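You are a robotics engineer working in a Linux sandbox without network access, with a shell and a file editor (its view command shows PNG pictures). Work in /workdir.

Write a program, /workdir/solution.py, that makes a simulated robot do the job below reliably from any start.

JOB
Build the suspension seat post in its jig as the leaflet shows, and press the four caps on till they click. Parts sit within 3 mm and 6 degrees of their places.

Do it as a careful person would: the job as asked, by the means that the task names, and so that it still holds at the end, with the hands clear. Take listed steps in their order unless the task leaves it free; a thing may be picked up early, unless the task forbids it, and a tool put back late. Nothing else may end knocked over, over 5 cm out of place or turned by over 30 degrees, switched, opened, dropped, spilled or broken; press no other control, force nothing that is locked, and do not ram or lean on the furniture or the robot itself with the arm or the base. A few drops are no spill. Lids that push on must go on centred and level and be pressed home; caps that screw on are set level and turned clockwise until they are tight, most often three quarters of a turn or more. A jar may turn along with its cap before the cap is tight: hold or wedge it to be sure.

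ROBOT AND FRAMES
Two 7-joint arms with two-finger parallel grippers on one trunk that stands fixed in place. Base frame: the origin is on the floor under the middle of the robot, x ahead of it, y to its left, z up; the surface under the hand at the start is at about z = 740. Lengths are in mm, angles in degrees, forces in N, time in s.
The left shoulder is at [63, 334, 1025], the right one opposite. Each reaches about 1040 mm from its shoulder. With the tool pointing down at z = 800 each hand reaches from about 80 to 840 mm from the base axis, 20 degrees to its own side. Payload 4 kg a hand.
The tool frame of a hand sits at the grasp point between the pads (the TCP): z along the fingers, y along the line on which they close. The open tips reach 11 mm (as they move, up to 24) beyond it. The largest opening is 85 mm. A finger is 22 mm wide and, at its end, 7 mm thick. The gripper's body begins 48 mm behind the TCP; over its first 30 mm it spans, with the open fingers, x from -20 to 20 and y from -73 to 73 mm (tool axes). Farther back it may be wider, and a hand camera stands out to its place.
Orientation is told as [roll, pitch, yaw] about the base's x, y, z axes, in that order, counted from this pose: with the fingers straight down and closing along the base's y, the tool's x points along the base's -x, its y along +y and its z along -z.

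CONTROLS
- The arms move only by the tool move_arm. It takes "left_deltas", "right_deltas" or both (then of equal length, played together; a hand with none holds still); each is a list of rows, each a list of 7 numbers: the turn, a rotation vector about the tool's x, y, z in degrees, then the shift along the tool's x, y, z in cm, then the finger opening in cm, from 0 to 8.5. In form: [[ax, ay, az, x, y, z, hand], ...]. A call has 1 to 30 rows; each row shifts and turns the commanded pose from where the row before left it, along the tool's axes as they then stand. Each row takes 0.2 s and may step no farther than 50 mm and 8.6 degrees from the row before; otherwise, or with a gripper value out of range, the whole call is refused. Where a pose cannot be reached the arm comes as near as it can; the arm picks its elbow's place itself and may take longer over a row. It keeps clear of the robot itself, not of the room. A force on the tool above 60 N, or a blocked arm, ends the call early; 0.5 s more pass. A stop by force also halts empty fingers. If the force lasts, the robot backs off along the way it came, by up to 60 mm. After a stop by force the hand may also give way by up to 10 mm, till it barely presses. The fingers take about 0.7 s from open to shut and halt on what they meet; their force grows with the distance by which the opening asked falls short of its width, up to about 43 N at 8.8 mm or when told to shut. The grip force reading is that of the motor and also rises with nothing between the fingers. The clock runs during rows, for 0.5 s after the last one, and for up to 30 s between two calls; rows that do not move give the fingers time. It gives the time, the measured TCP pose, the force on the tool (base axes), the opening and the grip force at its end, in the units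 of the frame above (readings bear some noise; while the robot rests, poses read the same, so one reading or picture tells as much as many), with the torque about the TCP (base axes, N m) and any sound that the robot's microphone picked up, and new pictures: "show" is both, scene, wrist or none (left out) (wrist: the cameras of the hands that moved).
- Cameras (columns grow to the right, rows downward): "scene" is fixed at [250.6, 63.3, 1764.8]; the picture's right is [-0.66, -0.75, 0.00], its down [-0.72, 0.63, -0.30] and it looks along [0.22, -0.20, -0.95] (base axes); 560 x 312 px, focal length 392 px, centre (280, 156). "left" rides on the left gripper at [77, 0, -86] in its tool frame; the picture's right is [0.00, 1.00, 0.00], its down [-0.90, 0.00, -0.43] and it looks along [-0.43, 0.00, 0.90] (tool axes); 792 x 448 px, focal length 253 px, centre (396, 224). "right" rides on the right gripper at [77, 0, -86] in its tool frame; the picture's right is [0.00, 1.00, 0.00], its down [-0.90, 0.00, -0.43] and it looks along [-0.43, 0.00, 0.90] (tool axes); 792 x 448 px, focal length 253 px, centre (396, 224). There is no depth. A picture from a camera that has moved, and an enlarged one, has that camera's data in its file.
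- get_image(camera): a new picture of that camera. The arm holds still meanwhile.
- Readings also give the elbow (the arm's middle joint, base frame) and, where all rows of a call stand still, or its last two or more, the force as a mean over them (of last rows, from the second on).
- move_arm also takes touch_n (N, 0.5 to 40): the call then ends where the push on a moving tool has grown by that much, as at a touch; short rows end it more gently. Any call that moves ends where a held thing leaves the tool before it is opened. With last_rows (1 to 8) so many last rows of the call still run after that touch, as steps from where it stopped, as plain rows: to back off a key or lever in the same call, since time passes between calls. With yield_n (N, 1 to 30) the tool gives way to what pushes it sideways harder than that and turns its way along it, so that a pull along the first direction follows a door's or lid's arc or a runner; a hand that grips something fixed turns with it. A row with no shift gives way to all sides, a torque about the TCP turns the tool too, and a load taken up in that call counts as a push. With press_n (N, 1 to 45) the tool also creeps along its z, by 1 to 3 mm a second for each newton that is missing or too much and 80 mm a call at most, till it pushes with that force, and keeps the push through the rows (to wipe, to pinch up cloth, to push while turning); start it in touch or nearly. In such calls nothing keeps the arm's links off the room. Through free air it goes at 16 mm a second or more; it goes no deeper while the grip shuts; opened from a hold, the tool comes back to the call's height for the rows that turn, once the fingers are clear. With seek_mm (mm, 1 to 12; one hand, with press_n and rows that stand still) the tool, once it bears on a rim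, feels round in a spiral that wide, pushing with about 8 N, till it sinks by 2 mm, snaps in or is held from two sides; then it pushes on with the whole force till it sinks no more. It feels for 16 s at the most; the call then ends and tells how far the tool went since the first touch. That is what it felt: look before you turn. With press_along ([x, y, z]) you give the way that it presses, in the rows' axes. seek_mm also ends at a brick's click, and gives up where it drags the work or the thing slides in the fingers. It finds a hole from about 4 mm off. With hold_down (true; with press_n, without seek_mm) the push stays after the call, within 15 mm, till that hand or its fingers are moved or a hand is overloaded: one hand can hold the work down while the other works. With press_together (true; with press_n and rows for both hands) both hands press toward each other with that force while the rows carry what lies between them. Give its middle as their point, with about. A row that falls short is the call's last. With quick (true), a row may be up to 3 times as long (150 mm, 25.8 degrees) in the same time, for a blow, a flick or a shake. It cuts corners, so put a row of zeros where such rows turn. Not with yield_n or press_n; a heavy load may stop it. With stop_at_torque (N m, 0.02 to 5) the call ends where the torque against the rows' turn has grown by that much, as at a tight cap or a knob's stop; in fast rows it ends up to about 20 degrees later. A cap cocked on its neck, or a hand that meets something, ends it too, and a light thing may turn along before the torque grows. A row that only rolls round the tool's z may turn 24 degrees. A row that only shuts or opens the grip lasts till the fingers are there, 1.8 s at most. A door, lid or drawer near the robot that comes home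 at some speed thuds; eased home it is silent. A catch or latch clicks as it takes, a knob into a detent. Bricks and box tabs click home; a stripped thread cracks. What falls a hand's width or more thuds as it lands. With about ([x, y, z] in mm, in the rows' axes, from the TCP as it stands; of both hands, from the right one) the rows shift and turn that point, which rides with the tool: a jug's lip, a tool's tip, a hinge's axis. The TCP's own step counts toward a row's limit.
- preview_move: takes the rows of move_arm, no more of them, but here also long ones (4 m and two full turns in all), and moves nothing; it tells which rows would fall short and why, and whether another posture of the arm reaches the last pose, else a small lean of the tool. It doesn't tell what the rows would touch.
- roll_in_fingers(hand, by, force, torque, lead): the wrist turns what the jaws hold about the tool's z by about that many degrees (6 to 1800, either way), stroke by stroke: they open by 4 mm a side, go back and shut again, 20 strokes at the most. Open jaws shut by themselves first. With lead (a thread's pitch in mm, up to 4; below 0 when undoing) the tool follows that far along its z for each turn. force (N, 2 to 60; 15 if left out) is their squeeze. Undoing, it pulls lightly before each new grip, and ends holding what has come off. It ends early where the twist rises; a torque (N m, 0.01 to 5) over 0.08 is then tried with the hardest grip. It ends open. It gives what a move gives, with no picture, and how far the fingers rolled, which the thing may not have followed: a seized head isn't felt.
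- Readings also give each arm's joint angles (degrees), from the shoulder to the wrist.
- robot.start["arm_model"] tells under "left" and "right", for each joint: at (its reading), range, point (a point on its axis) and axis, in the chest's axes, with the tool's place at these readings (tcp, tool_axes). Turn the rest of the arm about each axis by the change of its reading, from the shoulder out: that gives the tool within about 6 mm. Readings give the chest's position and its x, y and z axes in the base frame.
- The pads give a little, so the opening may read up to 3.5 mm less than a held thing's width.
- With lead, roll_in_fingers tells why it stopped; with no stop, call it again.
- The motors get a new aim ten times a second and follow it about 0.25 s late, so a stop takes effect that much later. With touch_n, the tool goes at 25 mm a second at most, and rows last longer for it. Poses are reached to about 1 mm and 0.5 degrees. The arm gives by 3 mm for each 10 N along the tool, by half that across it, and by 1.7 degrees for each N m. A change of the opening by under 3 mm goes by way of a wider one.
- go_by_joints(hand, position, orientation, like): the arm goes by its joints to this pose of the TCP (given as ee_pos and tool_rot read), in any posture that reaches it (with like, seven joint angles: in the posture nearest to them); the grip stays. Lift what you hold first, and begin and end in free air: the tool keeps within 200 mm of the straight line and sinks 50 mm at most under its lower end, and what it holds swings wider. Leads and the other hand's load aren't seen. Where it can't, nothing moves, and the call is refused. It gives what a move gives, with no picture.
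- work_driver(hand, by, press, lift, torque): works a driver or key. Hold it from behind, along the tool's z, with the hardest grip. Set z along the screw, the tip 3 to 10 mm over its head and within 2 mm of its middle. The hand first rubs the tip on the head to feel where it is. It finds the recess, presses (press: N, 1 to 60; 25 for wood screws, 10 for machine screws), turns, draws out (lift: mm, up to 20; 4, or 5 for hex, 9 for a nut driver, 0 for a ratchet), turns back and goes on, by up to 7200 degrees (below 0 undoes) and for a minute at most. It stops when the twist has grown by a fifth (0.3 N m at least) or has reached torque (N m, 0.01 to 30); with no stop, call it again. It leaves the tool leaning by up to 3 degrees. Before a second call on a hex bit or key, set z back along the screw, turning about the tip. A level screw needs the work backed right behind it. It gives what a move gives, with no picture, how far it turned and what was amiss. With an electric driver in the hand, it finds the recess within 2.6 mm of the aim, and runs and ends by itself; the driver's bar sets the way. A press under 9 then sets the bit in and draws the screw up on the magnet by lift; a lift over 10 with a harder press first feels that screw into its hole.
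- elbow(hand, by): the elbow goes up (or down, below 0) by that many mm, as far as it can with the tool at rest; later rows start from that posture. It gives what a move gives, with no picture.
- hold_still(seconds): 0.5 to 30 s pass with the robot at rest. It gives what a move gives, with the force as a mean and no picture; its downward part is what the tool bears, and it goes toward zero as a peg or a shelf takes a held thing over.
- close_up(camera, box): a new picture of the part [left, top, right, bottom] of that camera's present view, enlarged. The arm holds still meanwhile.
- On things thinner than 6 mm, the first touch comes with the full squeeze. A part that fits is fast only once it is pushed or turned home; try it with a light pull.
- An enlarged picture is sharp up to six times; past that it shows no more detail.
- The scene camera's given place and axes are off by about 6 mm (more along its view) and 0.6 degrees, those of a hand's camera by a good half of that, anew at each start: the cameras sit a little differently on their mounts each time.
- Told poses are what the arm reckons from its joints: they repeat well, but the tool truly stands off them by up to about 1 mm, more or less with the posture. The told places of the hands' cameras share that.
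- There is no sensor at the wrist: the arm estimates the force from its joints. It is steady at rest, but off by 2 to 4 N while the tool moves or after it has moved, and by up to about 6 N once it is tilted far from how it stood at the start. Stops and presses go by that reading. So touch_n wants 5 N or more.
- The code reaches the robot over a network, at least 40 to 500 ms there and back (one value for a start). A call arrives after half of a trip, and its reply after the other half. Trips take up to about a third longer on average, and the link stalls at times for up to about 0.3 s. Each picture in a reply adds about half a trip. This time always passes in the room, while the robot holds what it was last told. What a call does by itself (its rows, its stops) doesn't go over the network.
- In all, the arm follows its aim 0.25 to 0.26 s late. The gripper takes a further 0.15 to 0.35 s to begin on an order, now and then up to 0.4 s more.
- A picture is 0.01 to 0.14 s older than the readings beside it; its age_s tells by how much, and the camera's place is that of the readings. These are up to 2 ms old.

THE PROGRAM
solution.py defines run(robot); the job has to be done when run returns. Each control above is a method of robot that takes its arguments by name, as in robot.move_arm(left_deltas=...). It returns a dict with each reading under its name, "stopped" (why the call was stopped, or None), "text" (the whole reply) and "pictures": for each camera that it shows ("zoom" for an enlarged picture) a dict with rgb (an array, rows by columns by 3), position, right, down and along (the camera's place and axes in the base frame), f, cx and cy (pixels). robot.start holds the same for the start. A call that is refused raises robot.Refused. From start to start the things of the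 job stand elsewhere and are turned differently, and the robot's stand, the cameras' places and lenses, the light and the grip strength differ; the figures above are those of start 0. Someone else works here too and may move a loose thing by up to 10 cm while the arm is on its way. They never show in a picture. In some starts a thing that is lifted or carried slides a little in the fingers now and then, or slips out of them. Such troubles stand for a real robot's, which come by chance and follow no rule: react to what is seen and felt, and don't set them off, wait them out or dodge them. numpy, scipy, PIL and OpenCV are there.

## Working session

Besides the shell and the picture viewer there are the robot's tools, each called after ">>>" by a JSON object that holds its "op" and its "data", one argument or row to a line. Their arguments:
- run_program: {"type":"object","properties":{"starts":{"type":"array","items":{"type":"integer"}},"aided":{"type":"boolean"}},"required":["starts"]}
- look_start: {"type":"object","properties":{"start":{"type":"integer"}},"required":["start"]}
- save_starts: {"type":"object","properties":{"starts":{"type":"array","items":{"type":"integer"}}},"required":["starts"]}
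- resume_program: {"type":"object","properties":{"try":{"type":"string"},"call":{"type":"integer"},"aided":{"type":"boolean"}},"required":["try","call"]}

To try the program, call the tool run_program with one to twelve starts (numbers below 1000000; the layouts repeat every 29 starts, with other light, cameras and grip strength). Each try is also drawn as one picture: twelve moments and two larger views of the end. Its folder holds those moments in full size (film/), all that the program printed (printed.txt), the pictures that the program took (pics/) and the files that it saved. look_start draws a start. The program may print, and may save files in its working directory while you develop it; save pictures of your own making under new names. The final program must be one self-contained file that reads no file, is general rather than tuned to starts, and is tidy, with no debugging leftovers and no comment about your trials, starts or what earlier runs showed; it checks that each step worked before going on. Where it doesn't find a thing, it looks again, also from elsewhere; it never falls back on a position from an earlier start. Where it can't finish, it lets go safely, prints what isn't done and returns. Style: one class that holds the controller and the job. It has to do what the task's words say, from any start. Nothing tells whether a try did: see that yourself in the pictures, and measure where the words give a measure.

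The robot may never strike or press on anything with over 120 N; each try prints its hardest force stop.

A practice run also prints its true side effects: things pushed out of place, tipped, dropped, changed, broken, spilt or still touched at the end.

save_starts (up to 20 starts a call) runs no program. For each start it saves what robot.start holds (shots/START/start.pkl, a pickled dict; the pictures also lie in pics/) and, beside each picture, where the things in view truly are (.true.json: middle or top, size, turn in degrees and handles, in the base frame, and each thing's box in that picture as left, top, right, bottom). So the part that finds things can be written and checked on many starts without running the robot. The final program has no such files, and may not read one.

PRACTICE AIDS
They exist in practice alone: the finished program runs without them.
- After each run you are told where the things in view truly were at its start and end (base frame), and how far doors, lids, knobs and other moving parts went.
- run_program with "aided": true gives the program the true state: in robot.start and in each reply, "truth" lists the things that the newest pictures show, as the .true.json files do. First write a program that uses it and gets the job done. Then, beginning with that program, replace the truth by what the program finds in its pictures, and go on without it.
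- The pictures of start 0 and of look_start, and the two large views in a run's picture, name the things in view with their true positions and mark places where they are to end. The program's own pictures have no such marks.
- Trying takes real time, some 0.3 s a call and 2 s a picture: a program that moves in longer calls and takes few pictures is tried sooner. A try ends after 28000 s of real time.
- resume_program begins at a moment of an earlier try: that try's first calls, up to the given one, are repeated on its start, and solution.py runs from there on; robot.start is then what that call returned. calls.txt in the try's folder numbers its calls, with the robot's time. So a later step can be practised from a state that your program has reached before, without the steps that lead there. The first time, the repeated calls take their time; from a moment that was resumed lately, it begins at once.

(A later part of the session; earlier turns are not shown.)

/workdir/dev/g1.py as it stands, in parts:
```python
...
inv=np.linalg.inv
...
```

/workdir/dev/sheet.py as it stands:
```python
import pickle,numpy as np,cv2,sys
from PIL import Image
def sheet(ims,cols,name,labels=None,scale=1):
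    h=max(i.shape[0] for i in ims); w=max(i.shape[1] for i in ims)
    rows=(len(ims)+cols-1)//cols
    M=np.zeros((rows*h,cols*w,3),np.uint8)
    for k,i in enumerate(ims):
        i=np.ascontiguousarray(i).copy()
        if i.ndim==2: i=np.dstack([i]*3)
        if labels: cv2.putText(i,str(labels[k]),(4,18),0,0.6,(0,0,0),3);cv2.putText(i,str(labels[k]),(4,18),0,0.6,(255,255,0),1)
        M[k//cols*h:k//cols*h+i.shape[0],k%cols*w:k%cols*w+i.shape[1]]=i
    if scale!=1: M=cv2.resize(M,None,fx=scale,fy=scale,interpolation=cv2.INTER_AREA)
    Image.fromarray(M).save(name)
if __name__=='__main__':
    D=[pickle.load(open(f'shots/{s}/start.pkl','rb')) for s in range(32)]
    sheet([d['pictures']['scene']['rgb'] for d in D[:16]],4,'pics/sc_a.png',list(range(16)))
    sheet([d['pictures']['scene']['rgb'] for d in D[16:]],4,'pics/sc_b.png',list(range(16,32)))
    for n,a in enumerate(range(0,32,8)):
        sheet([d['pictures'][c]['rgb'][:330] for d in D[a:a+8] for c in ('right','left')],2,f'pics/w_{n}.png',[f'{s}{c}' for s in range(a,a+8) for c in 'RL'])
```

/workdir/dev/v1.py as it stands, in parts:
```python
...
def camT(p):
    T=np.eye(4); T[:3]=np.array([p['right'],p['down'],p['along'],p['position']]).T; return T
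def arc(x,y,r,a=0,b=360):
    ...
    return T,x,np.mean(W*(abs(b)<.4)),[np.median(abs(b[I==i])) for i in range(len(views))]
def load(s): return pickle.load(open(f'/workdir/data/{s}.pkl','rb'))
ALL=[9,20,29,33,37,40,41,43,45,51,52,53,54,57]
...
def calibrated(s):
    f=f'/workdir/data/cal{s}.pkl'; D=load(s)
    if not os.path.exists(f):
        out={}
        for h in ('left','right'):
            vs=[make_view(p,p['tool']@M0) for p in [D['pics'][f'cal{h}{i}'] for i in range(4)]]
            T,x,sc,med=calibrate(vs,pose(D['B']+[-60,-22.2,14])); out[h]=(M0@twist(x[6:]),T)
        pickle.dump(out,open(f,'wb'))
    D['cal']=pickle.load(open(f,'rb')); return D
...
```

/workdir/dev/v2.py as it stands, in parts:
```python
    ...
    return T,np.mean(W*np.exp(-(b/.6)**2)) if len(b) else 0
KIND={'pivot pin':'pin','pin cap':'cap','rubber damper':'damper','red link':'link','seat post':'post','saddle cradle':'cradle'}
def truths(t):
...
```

```bash
mkdir -p /workdir/src && cd /workdir/src && cat > a_geometry.py <<'E'
"""Builds the suspension seat post in its jig with two arms.

Poses are 4 x 4 matrices in the base frame; lengths are in mm, angles in degrees.
The jig's frame has its origin on the plate, amid the four recesses, and y toward the rest.
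"""
from types import SimpleNamespace as Record

import cv2
import numpy as np
from numpy.linalg import inv, norm
from scipy.optimize import least_squares
from scipy.spatial.transform import Rotation

# ---------------------------------------------------------------- poses

UP = np.array([0., 0., 1.])
DOWNWARD = np.diag([-1., 1., -1., 1.])


def pose(at=(0, 0, 0), yaw=0, tilt=0, roll=0):
    turn = np.radians([yaw, tilt, roll])
    (a, b, c), (d, e, f) = np.cos(turn), np.sin(turn)
    return np.array([[a * b, a * e * f - d * c, a * e * c + d * f, at[0]],
                     [d * b, d * e * f + a * c, d * e * c - a * f, at[1]],
                     [-e, b * f, b * c, at[2]], [0, 0, 0, 1]])


def tool_pose(at, yaw=0, tilt=0, roll=0):
    """A tool that points down; a tilt above 0 raises the camera's side."""
    return pose(at, yaw, tilt, roll) @ DOWNWARD


def angles(T):
    """Yaw, tilt and roll of a pose."""
    return np.degrees([np.arctan2(T[1, 0], T[0, 0]), -np.arcsin(np.clip(T[2, 0], -1, 1)),
                       np.arctan2(T[2, 1], T[2, 2])])


def twist(x):
    T = pose(x[:3])
    T[:3, :3] = cv2.Rodrigues(np.array(x[3:], float))[0]
    return T


def untwist(T):
    return np.r_[T[:3, 3], Rotation.from_matrix(T[:3, :3]).as_rotvec()]


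def apart(A, B):
    """Distance and angle between two poses."""
    x = untwist(inv(A) @ B)
    return norm(x[:3]), np.degrees(norm(x[3:]))


def put(T, points):
    return np.asarray(points) @ T[:3, :3].T + T[:3, 3]


def lean(T):
    """Angle between a pose's z axis and the vertical."""
    return np.degrees(np.arccos(np.clip(T[2, 2], -1, 1)))


def wrap(angle):
    return (angle + 180) % 360 - 180


# ---------------------------------------------------------------- shapes

def arc(x, y, radius, start=0, end=360):
    t = np.radians(np.linspace(start, end, abs(end - start) // 12 + 2))
    return np.c_[x + radius * np.cos(t), y + radius * np.sin(t)]


def frame(x0, x1, y0, y1):
    return np.array([[x0, y0], [x1, y0], [x1, y1], [x0, y1], [x0, y0]], float)


def prism(outline, z0, z1):
    return np.vstack([np.c_[outline, np.full(len(outline), z)] for z in (z0, z1)])


def block(x0, x1, y0, y1, z0, z1):
    return prism(frame(x0, x1, y0, y1)[:4], z0, z1)


def skin(x0, x1, y0, y1, z0, z1, step):
    """Points all over the faces of a box."""
    ticks = [np.linspace(a, b, int(abs(b - a) / step) + 2)
             for a, b in ((x0, x1), (y0, y1), (z0, z1))]
    grid = np.stack(np.meshgrid(*ticks), -1).reshape(-1, 3)
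    return grid[((grid == [x0, y0, z0]) | (grid == [x1, y1, z1])).any(1)]


def trace(lines, z, step=1.5):
    """Edge samples (point, direction) along level lines."""
    out = []
    for line in map(np.asarray, lines):
        s = np.r_[0, np.cumsum(norm(np.diff(line, axis=0), axis=1))]
        t = np.linspace(0, s[-1], int(s[-1] / step) + 2)
        q = np.c_[np.interp(t, s, line[:, 0]), np.interp(t, s, line[:, 1]), np.full(len(t), z)]
        out.append(np.c_[(q[1:] + q[:-1]) / 2, np.diff(q, axis=0) / t[1]])
    return np.vstack(out)


def carry(T, edges):
    return np.c_[put(T, edges[:, :3]), edges[:, 3:] @ T[:3, :3].T]


def turned(*profile):
    """The outline (radius, height, 1 at a crease) of a round part and its section as a map."""
    profile = np.array(profile, float)
    section = cv2.fillPoly(np.zeros((220, 90), np.uint8), [np.int32(profile[:, :2] * 4 + [0, 4])], 1)
    return dict(profile=profile, section=cv2.erode(section, np.ones((3, 3))))


RECESSES = np.array([[-38.8, 31.7], [9.2, 31.7], [-9.2, -31.7], [38.8, -31.7]])
PLATE = (-60, 60, -67.8, 247.2)
SEAT = np.vstack([arc(-24, 0, 11.8, 90, 270), [[-.9, -11.8], [-.9, -18.3]],
                  arc(14.8, -31.7, 19.7, 137, 43), [[30.7, -18.3], [30.7, -9.8]],
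                  arc(24, 0, 11.8, -55, 48)])
BORES = [arc(-24, 0, 5.65), arc(24, 0, 5.65)]
LINK = np.vstack([arc(0, 35, 10, 0, 180), arc(0, -35, 10, 180, 360), [[10, 35]]])
POST_HEAD = np.vstack([[[-13.4, 28.6], [-13.4, 11.8]], SEAT, arc(24, 0, 11.8, 48, 90),
                       [[13.4, 11.8], [13.4, 28.6]]])
CRADLE = np.vstack([arc(28.3, 23.3, 3.5, 0, 90), arc(-28.3, 23.3, 3.5, 90, 180),
                    [[-31.8, 8.8]], SEAT[4:], [[31.8, 23.3]]])
LEAFLET = pose(tilt=-54.5)

# height; edges or profile as seen; convex solids; attitudes (tilt, step of yaw) in which it rests
SHAPES = dict(
    pin=Record(
        height=50.8, **turned((0, 0, 0), (7.6, 0, 1), (9, 1, 0), (9, 6.8, 1), (5, 6.8, 1),
                              (5, 47.5, 0), (3, 50.8, 1), (0, 50.8, 0)),
        solids=[prism(arc(0, 0, 9), 0, 6.8), prism(arc(0, 0, 5), 6.8, 50)],
        attitudes=[(0, 360), (96, 9), (70, 15), (45, 18)]),
    cap=Record(
        height=12.6, **turned((0, 9, 0), (5.2, 9, 0), (5.2, 1.2, 0), (6.3, 0, 1), (9, 0, 1),
                              (9, 10.8, 0), (7.5, 12.6, 0), (0, 12.6, 0)),
        solids=[prism(arc(0, 0, 9), 0, 12.6)],
        attitudes=[(0, 360), (180, 360), (90, 15), (45, 30), (135, 30)]),
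    damper=Record(
        height=24.5, **turned((0, 0, 0), (16.5, 0, 1), (19, 2.6, 1), (19, 21.9, 1),
                              (16.5, 24.5, 1), (0, 24.5, 0)),
        solids=[np.vstack([prism(arc(0, 0, 16.5), 0, 24.5), prism(arc(0, 0, 19), 2.6, 21.9)])],
        attitudes=[(0, 360), (90, 15), (28, 24), (58, 24)]),
    link=Record(
        height=5, edges=trace([LINK, arc(0, 35, 5.6), arc(0, -35, 5.6)], 5),
        solids=[prism(LINK, 0, 5)], attitudes=[(0, 5)]),
    post=Record(
        height=25, edges=trace([POST_HEAD] + BORES, 25),
        solids=[prism(POST_HEAD, 0, 25),
                put(pose((0, 0, 12.5), roll=-90), prism(arc(0, 0, 13.6), 28, 250))],
        attitudes=[(0, 5)]),
    cradle=Record(
        height=25, edges=trace([CRADLE, frame(-30, 30, 15.2, 22.2)] + BORES, 25),
        solids=[prism(CRADLE, 0, 25)], attitudes=[(0, 5)]),
    jig=Record(
        height=0, edges=np.vstack([trace([arc(*at, 9.75) for at in RECESSES], 0),
                                   trace([frame(*PLATE)], 0, 3)])),
    leaflet=Record(
        height=0, edges=carry(LEAFLET, trace([frame(0, 325, -210, 210)[[1, 0, 3, 2]]], 3, 5)),
        solids=[put(LEAFLET, block(s, s + 13, -210, 210, 0, 4)) for s in range(0, 325, 13)]))

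# The work board and what is fixed on it, in the jig's frame.
JIG_Z, BOARD_Z, TABLE_Z = 766, 752, 740
BOARD = (-100, 220, -338, 382)
TABLE = (-147, 520, -680, 720)
WOOD = [(-15, 15, -78, -68), (-15, 15, 247, 257), (-70, -60, 70, 110), (60, 70, 70, 110),
        (110, 190, -83, -43), (115, 185, 22, 42), (130, 170, 212, 232),
        (38, 208, -226, -220), (38, 208, -186, -180)]
WOOD += [(x - 13, x + 13, y - 13, y + 13) for x in (-65, -10) for y in (-133, -188)]
SLABS = [block(*BOARD, -26, -14), block(*PLATE, -14, 0)]
FIXTURES = [block(*at, -14, -5) for at in WOOD] + [block(-36, 6, 211, 229, 0, 18)]
STORES = dict(post=pose((150, 31.7, -5)), cradle=pose((150, -61, -5), 180))


def solids(kind, T):
    return [put(T, solid) for solid in SHAPES[kind].solids]


def middle(kind, T):
    return put(T, UP * SHAPES[kind].height / 2)


def round_edges(shape, eye, step=1.3):
    """Outline and creases of a round part that show from a point given in its own frame."""
    r, z, crease = shape.profile.T
    nr, nz = np.diff(z), -np.diff(r)
    far, toward = np.hypot(*eye[:2]) + 1e-9, np.arctan2(eye[1], eye[0])
    out = []
    for i in range(1, len(r) - 1):
        t = np.linspace(0, 2 * np.pi, int(6.3 * r[i] / step), endpoint=False)
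        a, b = [nr[k] * (far * np.cos(t - toward) - r[i]) + nz[k] * (eye[2] - z[i]) > 0
                for k in (i - 1, i)]
        t = t[(a ^ b) | (a & b & bool(crease[i]))]
        c, s = np.cos(t), np.sin(t)
        out.append(np.array([r[i] * c, r[i] * s, z[i] + 0 * c, -s, c, 0 * c]).T)
    for i in np.flatnonzero(nr > 0):
        graze = (r[i] - nz[i] * (eye[2] - z[i]) / nr[i]) / far
        length = np.hypot(nr[i], nz[i])
        if abs(graze) < 1 and length > step:
            u = np.arange(step / 2, length, step)[:, None]
            for t in toward + np.arccos(graze) * np.array([1, -1]):
                way = np.array([-nz[i] * np.cos(t), -nz[i] * np.sin(t), nr[i]]) / length
                foot = [r[i] * np.cos(t), r[i] * np.sin(t), z[i]]
                out.append(np.hstack([foot + u * way, way + 0 * u]))
    edges = np.vstack(out)
    ray = eye - edges[:, :3]
    ray /= norm(ray, axis=1)[:, None]
    q = edges[:, None, :3] + ray[:, None] * 1.235 ** np.arange(20)[:, None]
    row = np.clip(q[..., 2] * 4 + 4.5, 0, 219).astype(int)
    column = np.minimum(np.hypot(q[..., 0], q[..., 1]) * 4 + .5, 89).astype(int)
    return edges[~shape.section[row, column].any(1)]


def seen_edges(kind, T, view):
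    shape, eye = SHAPES[kind], put(inv(T), view.camera[:3, 3])
    edges = round_edges(shape, eye) if hasattr(shape, 'profile') else shape.edges
    if kind == 'post':
        toward = np.arctan2(eye[2] - 12.5, eye[0])
        graze = np.arccos(min(1, 13.6 / np.hypot(eye[2] - 12.5, eye[0])))
        edges = np.vstack([edges] + [
            trace([[[13.6 * np.cos(t), 32], [13.6 * np.cos(t), 245]]], 12.5 + 13.6 * np.sin(t), 4)
            for t in (toward - graze, toward + graze)])
    return carry(T, edges)


def finger_reach(width):
    """How far the fingertips stand out beyond the TCP."""
    return np.interp(width, [20, 40, 60, 85], [23.9, 22.2, 18.5, 10.8])


def finger_boxes(width):
    """Pads, finger backs and knuckles in the tool's frame."""
    tip, w = finger_reach(width), width / 2
    half = [(11, w, w + 7, tip - 38, tip), (11, w + 7, w + 14, tip - 46, tip - 6),
            (14, w + 7, w + 22, tip - 60, tip - 30), (18, w, w + 31, tip - 70, tip - 44)]
    return [(-x, x, side * y0, side * y1, z0, z1) for x, y0, y1, z0, z1 in half for side in (1, -1)]


# Palm, body, camera, cable box and wrist in the tool's frame.
HAND_BOXES = [(-20, 20, -45, 45, -60, -48), (-20, 20, -70, 70, -95, -60),
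              (-38, 38, -38, 38, -130, -92), (38, 95, -22, 22, -115, -83),
              (-55, -28, -22, 22, -125, -83), (-45, 85, -48, 48, -185, -125),
              (-48, 48, -48, 48, -350, -185)]
HAND_SKIN = np.vstack([skin(*box, 13) for box in HAND_BOXES])
E
cat > b_vision.py <<'E'


# ---------------------------------------------------------------- pictures

def told_camera(picture):
    T = np.eye(4)
    T[:3] = np.transpose([picture[key] for key in ('right', 'down', 'along', 'position')])
    return T


def gradients(rgb):
    """The colour gradient's tensor (xx, xy, yy) and the squared strength that noise reaches."""
    smooth = cv2.GaussianBlur(np.sqrt(rgb.astype(np.float32) + 4), (0, 0), 1)
    gx, gy = cv2.Sobel(smooth, -1, 1, 0) / 8, cv2.Sobel(smooth, -1, 0, 1) / 8
    tensor = np.dstack([(gx * gx).sum(2), (gx * gy).sum(2), (gy * gy).sum(2)])
    return tensor, 9 * max(np.median(tensor[..., 0] + tensor[..., 2]), 4e-4)


def edge_power(tensor, noise, nx, ny):
    """Strength of the edge across a direction, and how clear it is, from 0 to 1."""
    xx, xy, yy = np.moveaxis(tensor, -1, 0)
    power = np.maximum(xx * nx * nx + 2 * xy * nx * ny + yy * ny * ny, 0)
    share = power / (xx + yy + 1e-9)
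    return np.sqrt(power), share * share * share * power / (power + noise)


def make_view(picture, camera, depth, hidden=()):
    """A picture made ready for things about that far away; the hidden solids are masked."""
    rgb = np.asarray(picture['rgb'], np.uint8)
    view = Record(rgb=rgb, camera=camera, f=picture['f'], size=np.array(rgb.shape[1::-1]),
                  centre=np.array([picture['cx'], picture['cy']]) - .5)
    view.blind = cover(view, hidden, 2)
    view.tensor, view.noise = gradients(rgb)
    view.tensor[view.blind] = 0
    view.shrink = min(1., depth / view.f / .55)
    small = cv2.resize(rgb, None, fx=view.shrink, fy=view.shrink, interpolation=cv2.INTER_AREA)
    tensor, noise = gradients(small)
    tensor[cv2.resize(np.uint8(view.blind), small.shape[1::-1]) > 0] = 0
    ways = np.arange(8) * np.pi / 8
    view.clear = []
    for nx, ny in np.float32([np.cos(ways), np.sin(ways)]).T:
        clear = cv2.dilate(edge_power(tensor, 3 * noise, nx, ny)[1], np.ones((3, 3)))
        view.clear.append(cv2.GaussianBlur(clear, (0, 0), .8))
    hue, colour, light = cv2.split(cv2.cvtColor(cv2.blur(rgb, (3, 3)), cv2.COLOR_RGB2HSV))
    view.red = ((hue < 8) | (hue > 171)) & (colour > 90) & (light > 40)
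    view.yellow = (hue > 15) & (hue < 30) & (colour > 150) & (light > 50)
    view.grey = (colour < 90) | (light < 45)
    return view


def project(view, points):
    """Pixels and depths of points."""
    q = (np.asarray(points) - view.camera[:3, 3]) @ view.camera[:3, :3]
    depth = np.maximum(q[..., 2:], 1)
    return view.centre + view.f * q[..., :2] / depth, depth[..., 0]


def on_level(view, pixels, z):
    """Where the rays through pixels meet a level plane."""
    q = (np.asarray(pixels, float) - view.centre) / view.f
    ray = q @ view.camera[:3, :2].T + view.camera[:3, 2]
    return view.camera[:3, 3] + ray * (z - view.camera[2, 3]) / np.minimum(ray[..., 2:], -1e-3)


def cover(view, bodies, rim=0):
    """The pixels that convex solids take up, with a rim."""
    mask = np.zeros(view.rgb.shape[:2], np.uint8)
    for body in bodies:
        pixels, depth = project(view, body)
        if (depth > 1).sum() > 2:
            pixels = np.clip(pixels[depth > 1], -2e4, 2e4)
            cv2.fillConvexPoly(mask, cv2.convexHull(np.int32(pixels + .5)), 1)
    return cv2.dilate(mask, np.ones((2 * rim + 1, 2 * rim + 1))) > 0


def flatten(view, edges):
    """Pixels, normals and depths of edge samples, and which of them the picture shows."""
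    pixels, depth = project(view, edges[:, :3])
    way = project(view, edges[:, :3] + .1 * edges[:, 3:])[0] - pixels
    inside = ((pixels > 3) & (pixels < view.size - 4)).all(1)
    inside[inside] = ~view.blind[tuple(np.int32(pixels[inside, ::-1] + .5).T)]
    return pixels, way[:, ::-1] * [1, -1] / (norm(way, axis=1)[:, None] + 1e-9), depth, inside


def observe(view, edges, reach):
    """For the samples in view: point, way in which it shifts the edge, offset found, weight."""
    pixels, normal, depth, inside = flatten(view, edges)
    points, pixels, normal, depth = edges[inside, :3], pixels[inside], normal[inside], depth[inside]
    if not len(points):
        return points, points, depth, depth
    span = max(2, reach * view.f / depth.mean())
    t = np.arange(-int(span) - 1, int(span) + 2)
    line = np.float32(pixels[:, None] + normal[:, None] * t[:, None])
    tensor = cv2.remap(view.tensor, line[..., 0], line[..., 1], cv2.INTER_LINEAR)
    power, clear = edge_power(tensor, view.noise, normal[:, :1], normal[:, 1:])
    before, here, after = power[:, :-2], power[:, 1:-1], power[:, 2:]
    clear = clear[:, 1:-1] * (here >= before) * (here > after)
    best = np.arange(len(points)), np.argmax(clear * here ** .25 * np.exp(-(t[1:-1] / span) ** 2), 1)
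    between = (before - after)[best] / (2 * (before - 2 * here + after)[best] - 1e-9)
    offset = (t[best[1] + 1] + np.clip(between, -.5, .5)) * depth / view.f
    way = np.c_[normal, -(normal * (pixels - view.centre)).sum(1) / view.f] @ view.camera[:3, :3].T
    return points, way, offset, clear[best]


def agreement(view, kind, T):
    """How well a picture shows a thing at a pose, from 0 to 1."""
    edges = seen_edges(kind, T, view)
    slack = max(.5, 1.2 * project(view, T[:3, 3])[1] / view.f)
    _, _, offset, weight = observe(view, edges, slack)
    least = .35 if kind in ('jig', 'leaflet', 'post') else .7
    score = np.sum(weight * np.exp(-(offset / slack) ** 2)) / max(len(offset), least * len(edges))
    if kind in ('jig', 'leaflet') or not score:
        return score
    colour = {'link': view.red, 'damper': view.yellow}.get(kind, view.grey)
    area = cover(view, solids(kind, T)) & ~view.blind
    return score * min(1, colour[area].sum() / (.6 * area.sum() + 1))


def refine(views, kind, T, slack, reaches=(2.5, 1.2, .6), axes=np.eye(4)):
    """Draws a pose onto the edges in the pictures and returns its score and itself.

    slack tells how far it may be off along and about the three axes.
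    """
    slack = np.r_[slack[:3], np.radians(slack[3:])]
    first, change, pivot = T, np.zeros(6), axes.copy()
    pivot[:3, 3] = middle(kind, T)
    for reach in reaches:
        points, way, offset, weight = map(np.concatenate, zip(
            *[observe(view, seen_edges(kind, T, view), reach) for view in views]))
        way = way @ pivot[:3, :3]
        A = np.c_[way, np.cross(put(inv(pivot), points) - change[:3], way)]
        step = np.zeros(6)
        for _ in range(4):
            w = 4 * weight / (1 + (3 * (offset - A @ step) / reach) ** 2)
            step = np.linalg.solve(A.T @ (A * w[:, None]) + np.diag(slack ** -2.),
                                   A.T @ (w * offset) - change / slack ** 2)
        change += step
        T = pivot @ twist(change) @ inv(pivot) @ first
    return np.mean([agreement(view, kind, T) for view in views]), T


def slide(view, kind, T, radius):
    """Shifts a pose on its level, by up to radius, to where its outline fits best."""
    edges = seen_edges(kind, T, view)
    edges = edges[::len(edges) // 70 + 1]
    pixels, normal, _, _ = flatten(view, edges)
    centre = middle(kind, T)
    origin, depth = project(view, centre)
    r = int(min(radius * view.f / depth * view.shrink, 250)) + 1
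    total = np.zeros((2 * r + 1, 2 * r + 1), np.float32)
    rows, columns = view.clear[0].shape
    ways = np.int32(np.round(np.arctan2(normal[:, 1], normal[:, 0]) * 8 / np.pi)) % 8
    for (u, v), way in zip(np.int32(np.floor((pixels + .5) * view.shrink)).tolist(), ways):
        u0, u1, v0, v1 = max(u - r, 0), min(u + r + 1, columns), max(v - r, 0), min(v + r + 1, rows)
        if u0 < u1 and v0 < v1:
            total[v0 - v + r:v1 - v + r, u0 - u + r:u1 - u + r] += view.clear[way][v0:v1, u0:u1]
    _, best, _, at = cv2.minMaxLoc(total)
    found = on_level(view, origin + (np.array(at) - r) / view.shrink, centre[2])
    return best / len(edges), pose(found - centre) @ T
E
cd ../dev && cat > lib.py <<'E'
import pickle,glob,sys,time,numpy as np
np.set_printoptions(precision=2,suppress=True,linewidth=200)
src=''.join(open(f).read() for f in sorted(glob.glob('/workdir/src/[a-z]_*.py')))
open('/workdir/dev/sol.py','w').write(src)
from sol import *
from sheet import sheet
ALL=[9,20,29,33,37,40,41,43,45,51,52,53,54,57]
KIND={'pivot pin':'pin','pin cap':'cap','rubber damper':'damper','red link':'link','seat post':'post','saddle cradle':'cradle'}
def load(s):
    D=pickle.load(open(f'/workdir/data/{s}.pkl','rb')); D['cal']=pickle.load(open(f'/workdir/data/cal{s}.pkl','rb')); return D
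def view(D,k,depth=None):
    p=D['pics'][k]; cam=p['tool']@D['cal'][p['hand']][0]
    v=make_view(p,cam,depth or cam[2,3]-760,[put(p['tool'],block(*b)) for b in finger_boxes(p['width'])]); v.hand=p['hand']; v.tool=p['tool']; return v
def draw(v,kind,T,im=None,col=(255,0,255)):
    im=v.rgb.copy() if im is None else im
    for u in project(v,seen_edges(kind,T,v)[:,:3])[0]:
        if abs(u).max()<5000: cv2.circle(im,tuple(map(int,np.round(u*8))),5,col,-1,cv2.LINE_AA,3)
    return im
E
cat > t5.py <<'E'
from lib import *
ims=[]
for s in ALL:
    D=load(s); L=[t for t in D['things'] if t['name']=='post leaflet']
    if not L: continue
    t=L[0]; T0=pose([*t['centre'][:2],740],t['yaw']+90)@pose([-95,0,0])
    vs=[view(D,k) for k in ('wideleft','wideright')]
    sc,T=refine(vs,'leaflet',T0,[10,10,3,.1,3,3],(10,6,3,2))
    print(s,round(sc,2),(inv(T0)@T)[:3,3],angles(inv(T0)@T),T[:3,3]-D['B'],angles(T)[0].round())
    if len(ims)<2:
        for v in vs:
            im=draw(v,'leaflet',T); im[v.blind]=im[v.blind]//2+[0,0,100]; ims.append(im)
for k in ('lookright1','lookleft1'):
    v=view(D,k); im=v.rgb.copy(); im[v.blind]=im[v.blind]//2+[0,0,100]; ims.append(im)
sheet(ims,2,'/workdir/pics/a.png')
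E
python t5.py
```

```text
9 0.98 [1.83 0.75 1.49] [-0.2  -5.35 -0.14] [236.92  24.88 -10.51] 3.0
29 0.62 [ 0.87 -0.78  6.54] [ 0.56 -0.18  0.14] [273.66  50.76  -5.46] 8.0
33 0.93 [1.61 1.25 3.38] [-0.14 -5.06  0.29] [254.07  42.38  -8.62] -5.0
37 0.65 [-1.04  1.52  8.08] [-0.55  0.96 -0.04] [234.96  15.52  -3.92] -1.0
40 0.7 [-3.54 -0.63 10.38] [0.55 2.   0.12] [263.54  -3.07  -1.62] 3.0
41 0.84 [ 1.12 -0.03  5.5 ] [ 0.18 -1.46  0.44] [251.52  96.08  -6.5 ] -13.0
43 0.57 [-3.2  -1.02  8.79] [-0.72 -0.88  0.22] [250.17  42.63  -3.21] 8.0
45 0.85 [ 8.81 -0.85 -8.71] [ 0.53 -5.06  0.42] [238.96  22.17 -20.71] -3.0
51 0.78 [-0.95 -0.99  8.65] [-0.21 -1.35  0.24] [272.09 106.34  -3.35] 1.0
52 0.78 [-0.35  1.31  3.06] [ 0.48 -2.15  0.71] [242.52  60.92  -8.94] -7.0
53 0.59 [-3.76  1.64 13.63] [-0.22  2.13  0.16] [226.47  55.03   1.63] 5.0
54 0.91 [ 8.89 -1.09 -9.64] [-0.34 -7.98 -1.31] [246.39  86.98 -21.64] 10.0
57 0.68 [-2.28 -1.3   8.88] [0.   0.99 0.11] [241.61   8.85  -3.12] 7.0
```

View /workdir/pics/a.png

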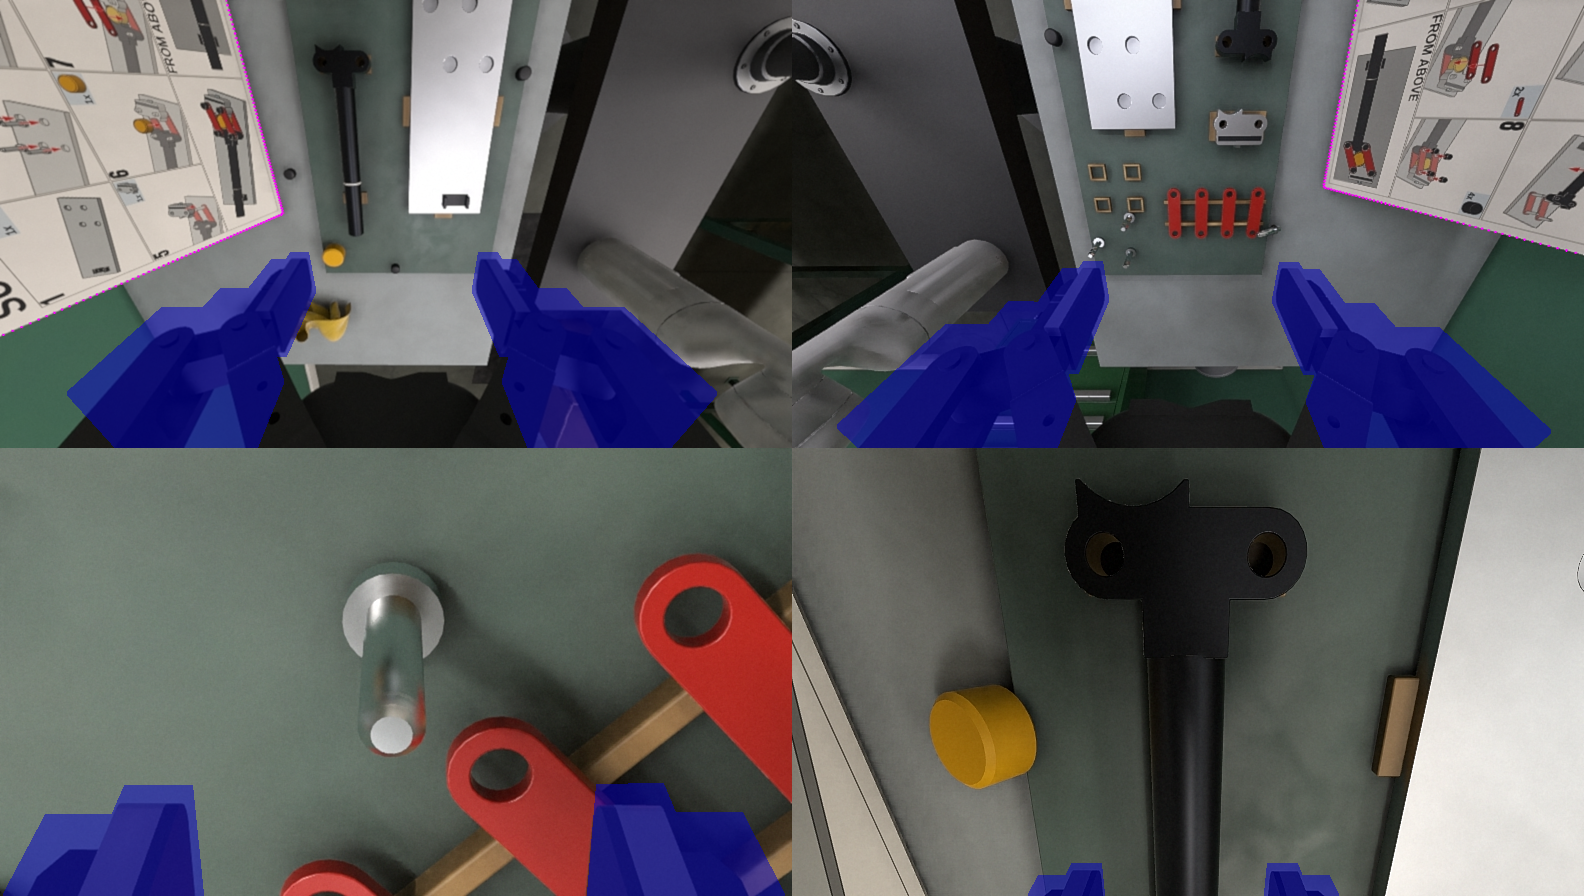

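```bash
cd /workdir && ls . src dev data && cat src/a_geometry.py
```

```text
.:
data
dev
pics
runs
shots
solution.py
src
start0
tab.py

data:
20.pkl
29.pkl
33.pkl
37.pkl
40.pkl
41.pkl
43.pkl
45.pkl
51.pkl
52.pkl
53.pkl
54.pkl
57.pkl
9.pkl
cal20.pkl
cal29.pkl
cal33.pkl
cal37.pkl
cal40.pkl
cal41.pkl
cal43.pkl
cal45.pkl
cal51.pkl
cal52.pkl
cal53.pkl
cal54.pkl
cal57.pkl
cal9.pkl

dev:
base.py
e1.py
e2.py
e3.py
e4.py
e5.py
e6.py
g1.py
lib.py
mosaic.py
ortho.py
sheet.py
sol.py
t1.py
t2.py
t3.py
t4.py
t5.py
v1.py
v2.py

src:
a_geometry.py
b_vision.py
"""Builds the suspension seat post in its jig with two arms.

Poses are 4 x 4 matrices in the base frame; lengths are in mm, angles in degrees.
The jig's frame has its origin on the plate, amid the four recesses, and y toward the rest.
"""
from types import SimpleNamespace as Record

import cv2
import numpy as np
from numpy.linalg import inv, norm
from scipy.optimize import least_squares
from scipy.spatial.transform import Rotation

# ---------------------------------------------------------------- poses

UP = np.array([0., 0., 1.])
DOWNWARD = np.diag([-1., 1., -1., 1.])


def pose(at=(0, 0, 0), yaw=0, tilt=0, roll=0):
    turn = np.radians([yaw, tilt, roll])
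    (a, b, c), (d, e, f) = np.cos(turn), np.sin(turn)
    return np.array([[a * b, a * e * f - d * c, a * e * c + d * f, at[0]],
                     [d * b, d * e * f + a * c, d * e * c - a * f, at[1]],
                     [-e, b * f, b * c, at[2]], [0, 0, 0, 1]])


def tool_pose(at, yaw=0, tilt=0, roll=0):
    """A tool that points down; a tilt above 0 raises the camera's side."""
    return pose(at, yaw, tilt, roll) @ DOWNWARD


def angles(T):
    """Yaw, tilt and roll of a pose."""
    return np.degrees([np.arctan2(T[1, 0], T[0, 0]), -np.arcsin(np.clip(T[2, 0], -1, 1)),
                       np.arctan2(T[2, 1], T[2, 2])])


def twist(x):
    T = pose(x[:3])
    T[:3, :3] = cv2.Rodrigues(np.array(x[3:], float))[0]
    return T


def untwist(T):
    return np.r_[T[:3, 3], Rotation.from_matrix(T[:3, :3]).as_rotvec()]


def apart(A, B):
    """Distance and angle between two poses."""
    x = untwist(inv(A) @ B)
    return norm(x[:3]), np.degrees(norm(x[3:]))


def put(T, points):
    return np.asarray(points) @ T[:3, :3].T + T[:3, 3]


def lean(T):
    """Angle between a pose's z axis and the vertical."""
    return np.degrees(np.arccos(np.clip(T[2, 2], -1, 1)))


def wrap(angle):
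    return (angle + 180) % 360 - 180


# ---------------------------------------------------------------- shapes

def arc(x, y, radius, start=0, end=360):
    t = np.radians(np.linspace(start, end, abs(end - start) // 12 + 2))
    return np.c_[x + radius * np.cos(t), y + radius * np.sin(t)]


def frame(x0, x1, y0, y1):
    return np.array([[x0, y0], [x1, y0], [x1, y1], [x0, y1], [x0, y0]], float)


def prism(outline, z0, z1):
    return np.vstack([np.c_[outline, np.full(len(outline), z)] for z in (z0, z1)])


def block(x0, x1, y0, y1, z0, z1):
    return prism(frame(x0, x1, y0, y1)[:4], z0, z1)


def skin(x0, x1, y0, y1, z0, z1, step):
    """Points all over the faces of a box."""
    ticks = [np.linspace(a, b, int(abs(b - a) / step) + 2)
             for a, b in ((x0, x1), (y0, y1), (z0, z1))]
    grid = np.stack(np.meshgrid(*ticks), -1).reshape(-1, 3)
    return grid[((grid == [x0, y0, z0]) | (grid == [x1, y1, z1])).any(1)]


def trace(lines, z, step=1.5):
    """Edge samples (point, direction) along level lines."""
    out = []
    for line in map(np.asarray, lines):
        s = np.r_[0, np.cumsum(norm(np.diff(line, axis=0), axis=1))]
        t = np.linspace(0, s[-1], int(s[-1] / step) + 2)
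        q = np.c_[np.interp(t, s, line[:, 0]), np.interp(t, s, line[:, 1]), np.full(len(t), z)]
        out.append(np.c_[(q[1:] + q[:-1]) / 2, np.diff(q, axis=0) / t[1]])
    return np.vstack(out)


def carry(T, edges):
    return np.c_[put(T, edges[:, :3]), edges[:, 3:] @ T[:3, :3].T]


def turned(*profile):
    """The outline (radius, height, 1 at a crease) of a round part and its section as a map."""
    profile = np.array(profile, float)
    section = cv2.fillPoly(np.zeros((220, 90), np.uint8), [np.int32(profile[:, :2] * 4 + [0, 4])], 1)
    return dict(profile=profile, section=cv2.erode(section, np.ones((3, 3))))


RECESSES = np.array([[-38.8, 31.7], [9.2, 31.7], [-9.2, -31.7], [38.8, -31.7]])
PLATE = (-60, 60, -67.8, 247.2)
SEAT = np.vstack([arc(-24, 0, 11.8, 90, 270), [[-.9, -11.8], [-.9, -18.3]],
                  arc(14.8, -31.7, 19.7, 137, 43), [[30.7, -18.3], [30.7, -9.8]],
                  arc(24, 0, 11.8, -55, 48)])
BORES = [arc(-24, 0, 5.65), arc(24, 0, 5.65)]
LINK = np.vstack([arc(0, 35, 10, 0, 180), arc(0, -35, 10, 180, 360), [[10, 35]]])
POST_HEAD = np.vstack([[[-13.4, 28.6], [-13.4, 11.8]], SEAT, arc(24, 0, 11.8, 48, 90),
                       [[13.4, 11.8], [13.4, 28.6]]])
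CRADLE = np.vstack([arc(28.3, 23.3, 3.5, 0, 90), arc(-28.3, 23.3, 3.5, 90, 180),
                    [[-31.8, 8.8]], SEAT[4:], [[31.8, 23.3]]])
LEAFLET = pose(tilt=-54.5)

# height; edges or profile as seen; convex solids; attitudes (tilt, step of yaw) in which it rests
SHAPES = dict(
    pin=Record(
        height=50.8, **turned((0, 0, 0), (7.6, 0, 1), (9, 1, 0), (9, 6.8, 1), (5, 6.8, 1),
                              (5, 47.5, 0), (3, 50.8, 1), (0, 50.8, 0)),
        solids=[prism(arc(0, 0, 9), 0, 6.8), prism(arc(0, 0, 5), 6.8, 50)],
        attitudes=[(0, 360), (96, 9), (70, 15), (45, 18)]),
    cap=Record(
        height=12.6, **turned((0, 9, 0), (5.2, 9, 0), (5.2, 1.2, 0), (6.3, 0, 1), (9, 0, 1),
                              (9, 10.8, 0), (7.5, 12.6, 0), (0, 12.6, 0)),
        solids=[prism(arc(0, 0, 9), 0, 12.6)],
        attitudes=[(0, 360), (180, 360), (90, 15), (45, 30), (135, 30)]),
    damper=Record(
        height=24.5, **turned((0, 0, 0), (16.5, 0, 1), (19, 2.6, 1), (19, 21.9, 1),
                              (16.5, 24.5, 1), (0, 24.5, 0)),
        solids=[np.vstack([prism(arc(0, 0, 16.5), 0, 24.5), prism(arc(0, 0, 19), 2.6, 21.9)])],
        attitudes=[(0, 360), (90, 15), (28, 24), (58, 24)]),
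    link=Record(
        height=5, edges=trace([LINK, arc(0, 35, 5.6), arc(0, -35, 5.6)], 5),
        solids=[prism(LINK, 0, 5)], attitudes=[(0, 5)]),
    post=Record(
        height=25, edges=trace([POST_HEAD] + BORES, 25),
        solids=[prism(POST_HEAD, 0, 25),
                put(pose((0, 0, 12.5), roll=-90), prism(arc(0, 0, 13.6), 28, 250))],
        attitudes=[(0, 5)]),
    cradle=Record(
        height=25, edges=trace([CRADLE, frame(-30, 30, 15.2, 22.2)] + BORES, 25),
        solids=[prism(CRADLE, 0, 25)], attitudes=[(0, 5)]),
    jig=Record(
        height=0, edges=np.vstack([trace([arc(*at, 9.75) for at in RECESSES], 0),
                                   trace([frame(*PLATE)], 0, 3)])),
    leaflet=Record(
        height=0, edges=carry(LEAFLET, trace([frame(0, 325, -210, 210)[[1, 0, 3, 2]]], 3, 5)),
        solids=[put(LEAFLET, block(s, s + 13, -210, 210, 0, 4)) for s in range(0, 325, 13)]))

# The work board and what is fixed on it, in the jig's frame.
JIG_Z, BOARD_Z, TABLE_Z = 766, 752, 740
BOARD = (-100, 220, -338, 382)
TABLE = (-147, 520, -680, 720)
WOOD = [(-15, 15, -78, -68), (-15, 15, 247, 257), (-70, -60, 70, 110), (60, 70, 70, 110),
        (110, 190, -83, -43), (115, 185, 22, 42), (130, 170, 212, 232),
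        (38, 208, -226, -220), (38, 208, -186, -180)]
WOOD += [(x - 13, x + 13, y - 13, y + 13) for x in (-65, -10) for y in (-133, -188)]
SLABS = [block(*BOARD, -26, -14), block(*PLATE, -14, 0)]
FIXTURES = [block(*at, -14, -5) for at in WOOD] + [block(-36, 6, 211, 229, 0, 18)]
STORES = dict(post=pose((150, 31.7, -5)), cradle=pose((150, -61, -5), 180))


def solids(kind, T):
    return [put(T, solid) for solid in SHAPES[kind].solids]


def middle(kind, T):
    return put(T, UP * SHAPES[kind].height / 2)


def round_edges(shape, eye, step=1.3):
    """Outline and creases of a round part that show from a point given in its own frame."""
    r, z, crease = shape.profile.T
    nr, nz = np.diff(z), -np.diff(r)
    far, toward = np.hypot(*eye[:2]) + 1e-9, np.arctan2(eye[1], eye[0])
    out = []
    for i in range(1, len(r) - 1):
        t = np.linspace(0, 2 * np.pi, int(6.3 * r[i] / step), endpoint=False)
        a, b = [nr[k] * (far * np.cos(t - toward) - r[i]) + nz[k] * (eye[2] - z[i]) > 0
                for k in (i - 1, i)]
        t = t[(a ^ b) | (a & b & bool(crease[i]))]
        c, s = np.cos(t), np.sin(t)
        out.append(np.array([r[i] * c, r[i] * s, z[i] + 0 * c, -s, c, 0 * c]).T)
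    for i in np.flatnonzero(nr > 0):
        graze = (r[i] - nz[i] * (eye[2] - z[i]) / nr[i]) / far
        length = np.hypot(nr[i], nz[i])
        if abs(graze) < 1 and length > step:
            u = np.arange(step / 2, length, step)[:, None]
            for t in toward + np.arccos(graze) * np.array([1, -1]):
                way = np.array([-nz[i] * np.cos(t), -nz[i] * np.sin(t), nr[i]]) / length
                foot = [r[i] * np.cos(t), r[i] * np.sin(t), z[i]]
                out.append(np.hstack([foot + u * way, way + 0 * u]))
    edges = np.vstack(out)
    ray = eye - edges[:, :3]
    ray /= norm(ray, axis=1)[:, None]
    q = edges[:, None, :3] + ray[:, None] * 1.235 ** np.arange(20)[:, None]
    row = np.clip(q[..., 2] * 4 + 4.5, 0, 219).astype(int)
    column = np.minimum(np.hypot(q[..., 0], q[..., 1]) * 4 + .5, 89).astype(int)
    return edges[~shape.section[row, column].any(1)]


def seen_edges(kind, T, view):
    shape, eye = SHAPES[kind], put(inv(T), view.camera[:3, 3])
    edges = round_edges(shape, eye) if hasattr(shape, 'profile') else shape.edges
    if kind == 'post':
        toward = np.arctan2(eye[2] - 12.5, eye[0])
        graze = np.arccos(min(1, 13.6 / np.hypot(eye[2] - 12.5, eye[0])))
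        edges = np.vstack([edges] + [
            trace([[[13.6 * np.cos(t), 32], [13.6 * np.cos(t), 245]]], 12.5 + 13.6 * np.sin(t), 4)
            for t in (toward - graze, toward + graze)])
    return carry(T, edges)


def finger_reach(width):
    """How far the fingertips stand out beyond the TCP."""
    return np.interp(width, [20, 40, 60, 85], [23.9, 22.2, 18.5, 10.8])


def finger_boxes(width):
    """Pads, finger backs and knuckles in the tool's frame."""
    tip, w = finger_reach(width), width / 2
    half = [(11, w, w + 7, tip - 38, tip), (11, w + 7, w + 14, tip - 46, tip - 6),
            (14, w + 7, w + 22, tip - 60, tip - 30), (18, w, w + 31, tip - 70, tip - 44)]
    return [(-x, x, side * y0, side * y1, z0, z1) for x, y0, y1, z0, z1 in half for side in (1, -1)]


# Palm, body, camera, cable box and wrist in the tool's frame.
HAND_BOXES = [(-20, 20, -45, 45, -60, -48), (-20, 20, -70, 70, -95, -60),
              (-38, 38, -38, 38, -130, -92), (38, 95, -22, 22, -115, -83),
              (-55, -28, -22, 22, -125, -83), (-45, 85, -48, 48, -185, -125),
              (-48, 48, -48, 48, -350, -185)]
HAND_SKIN = np.vstack([skin(*box, 13) for box in HAND_BOXES])
```

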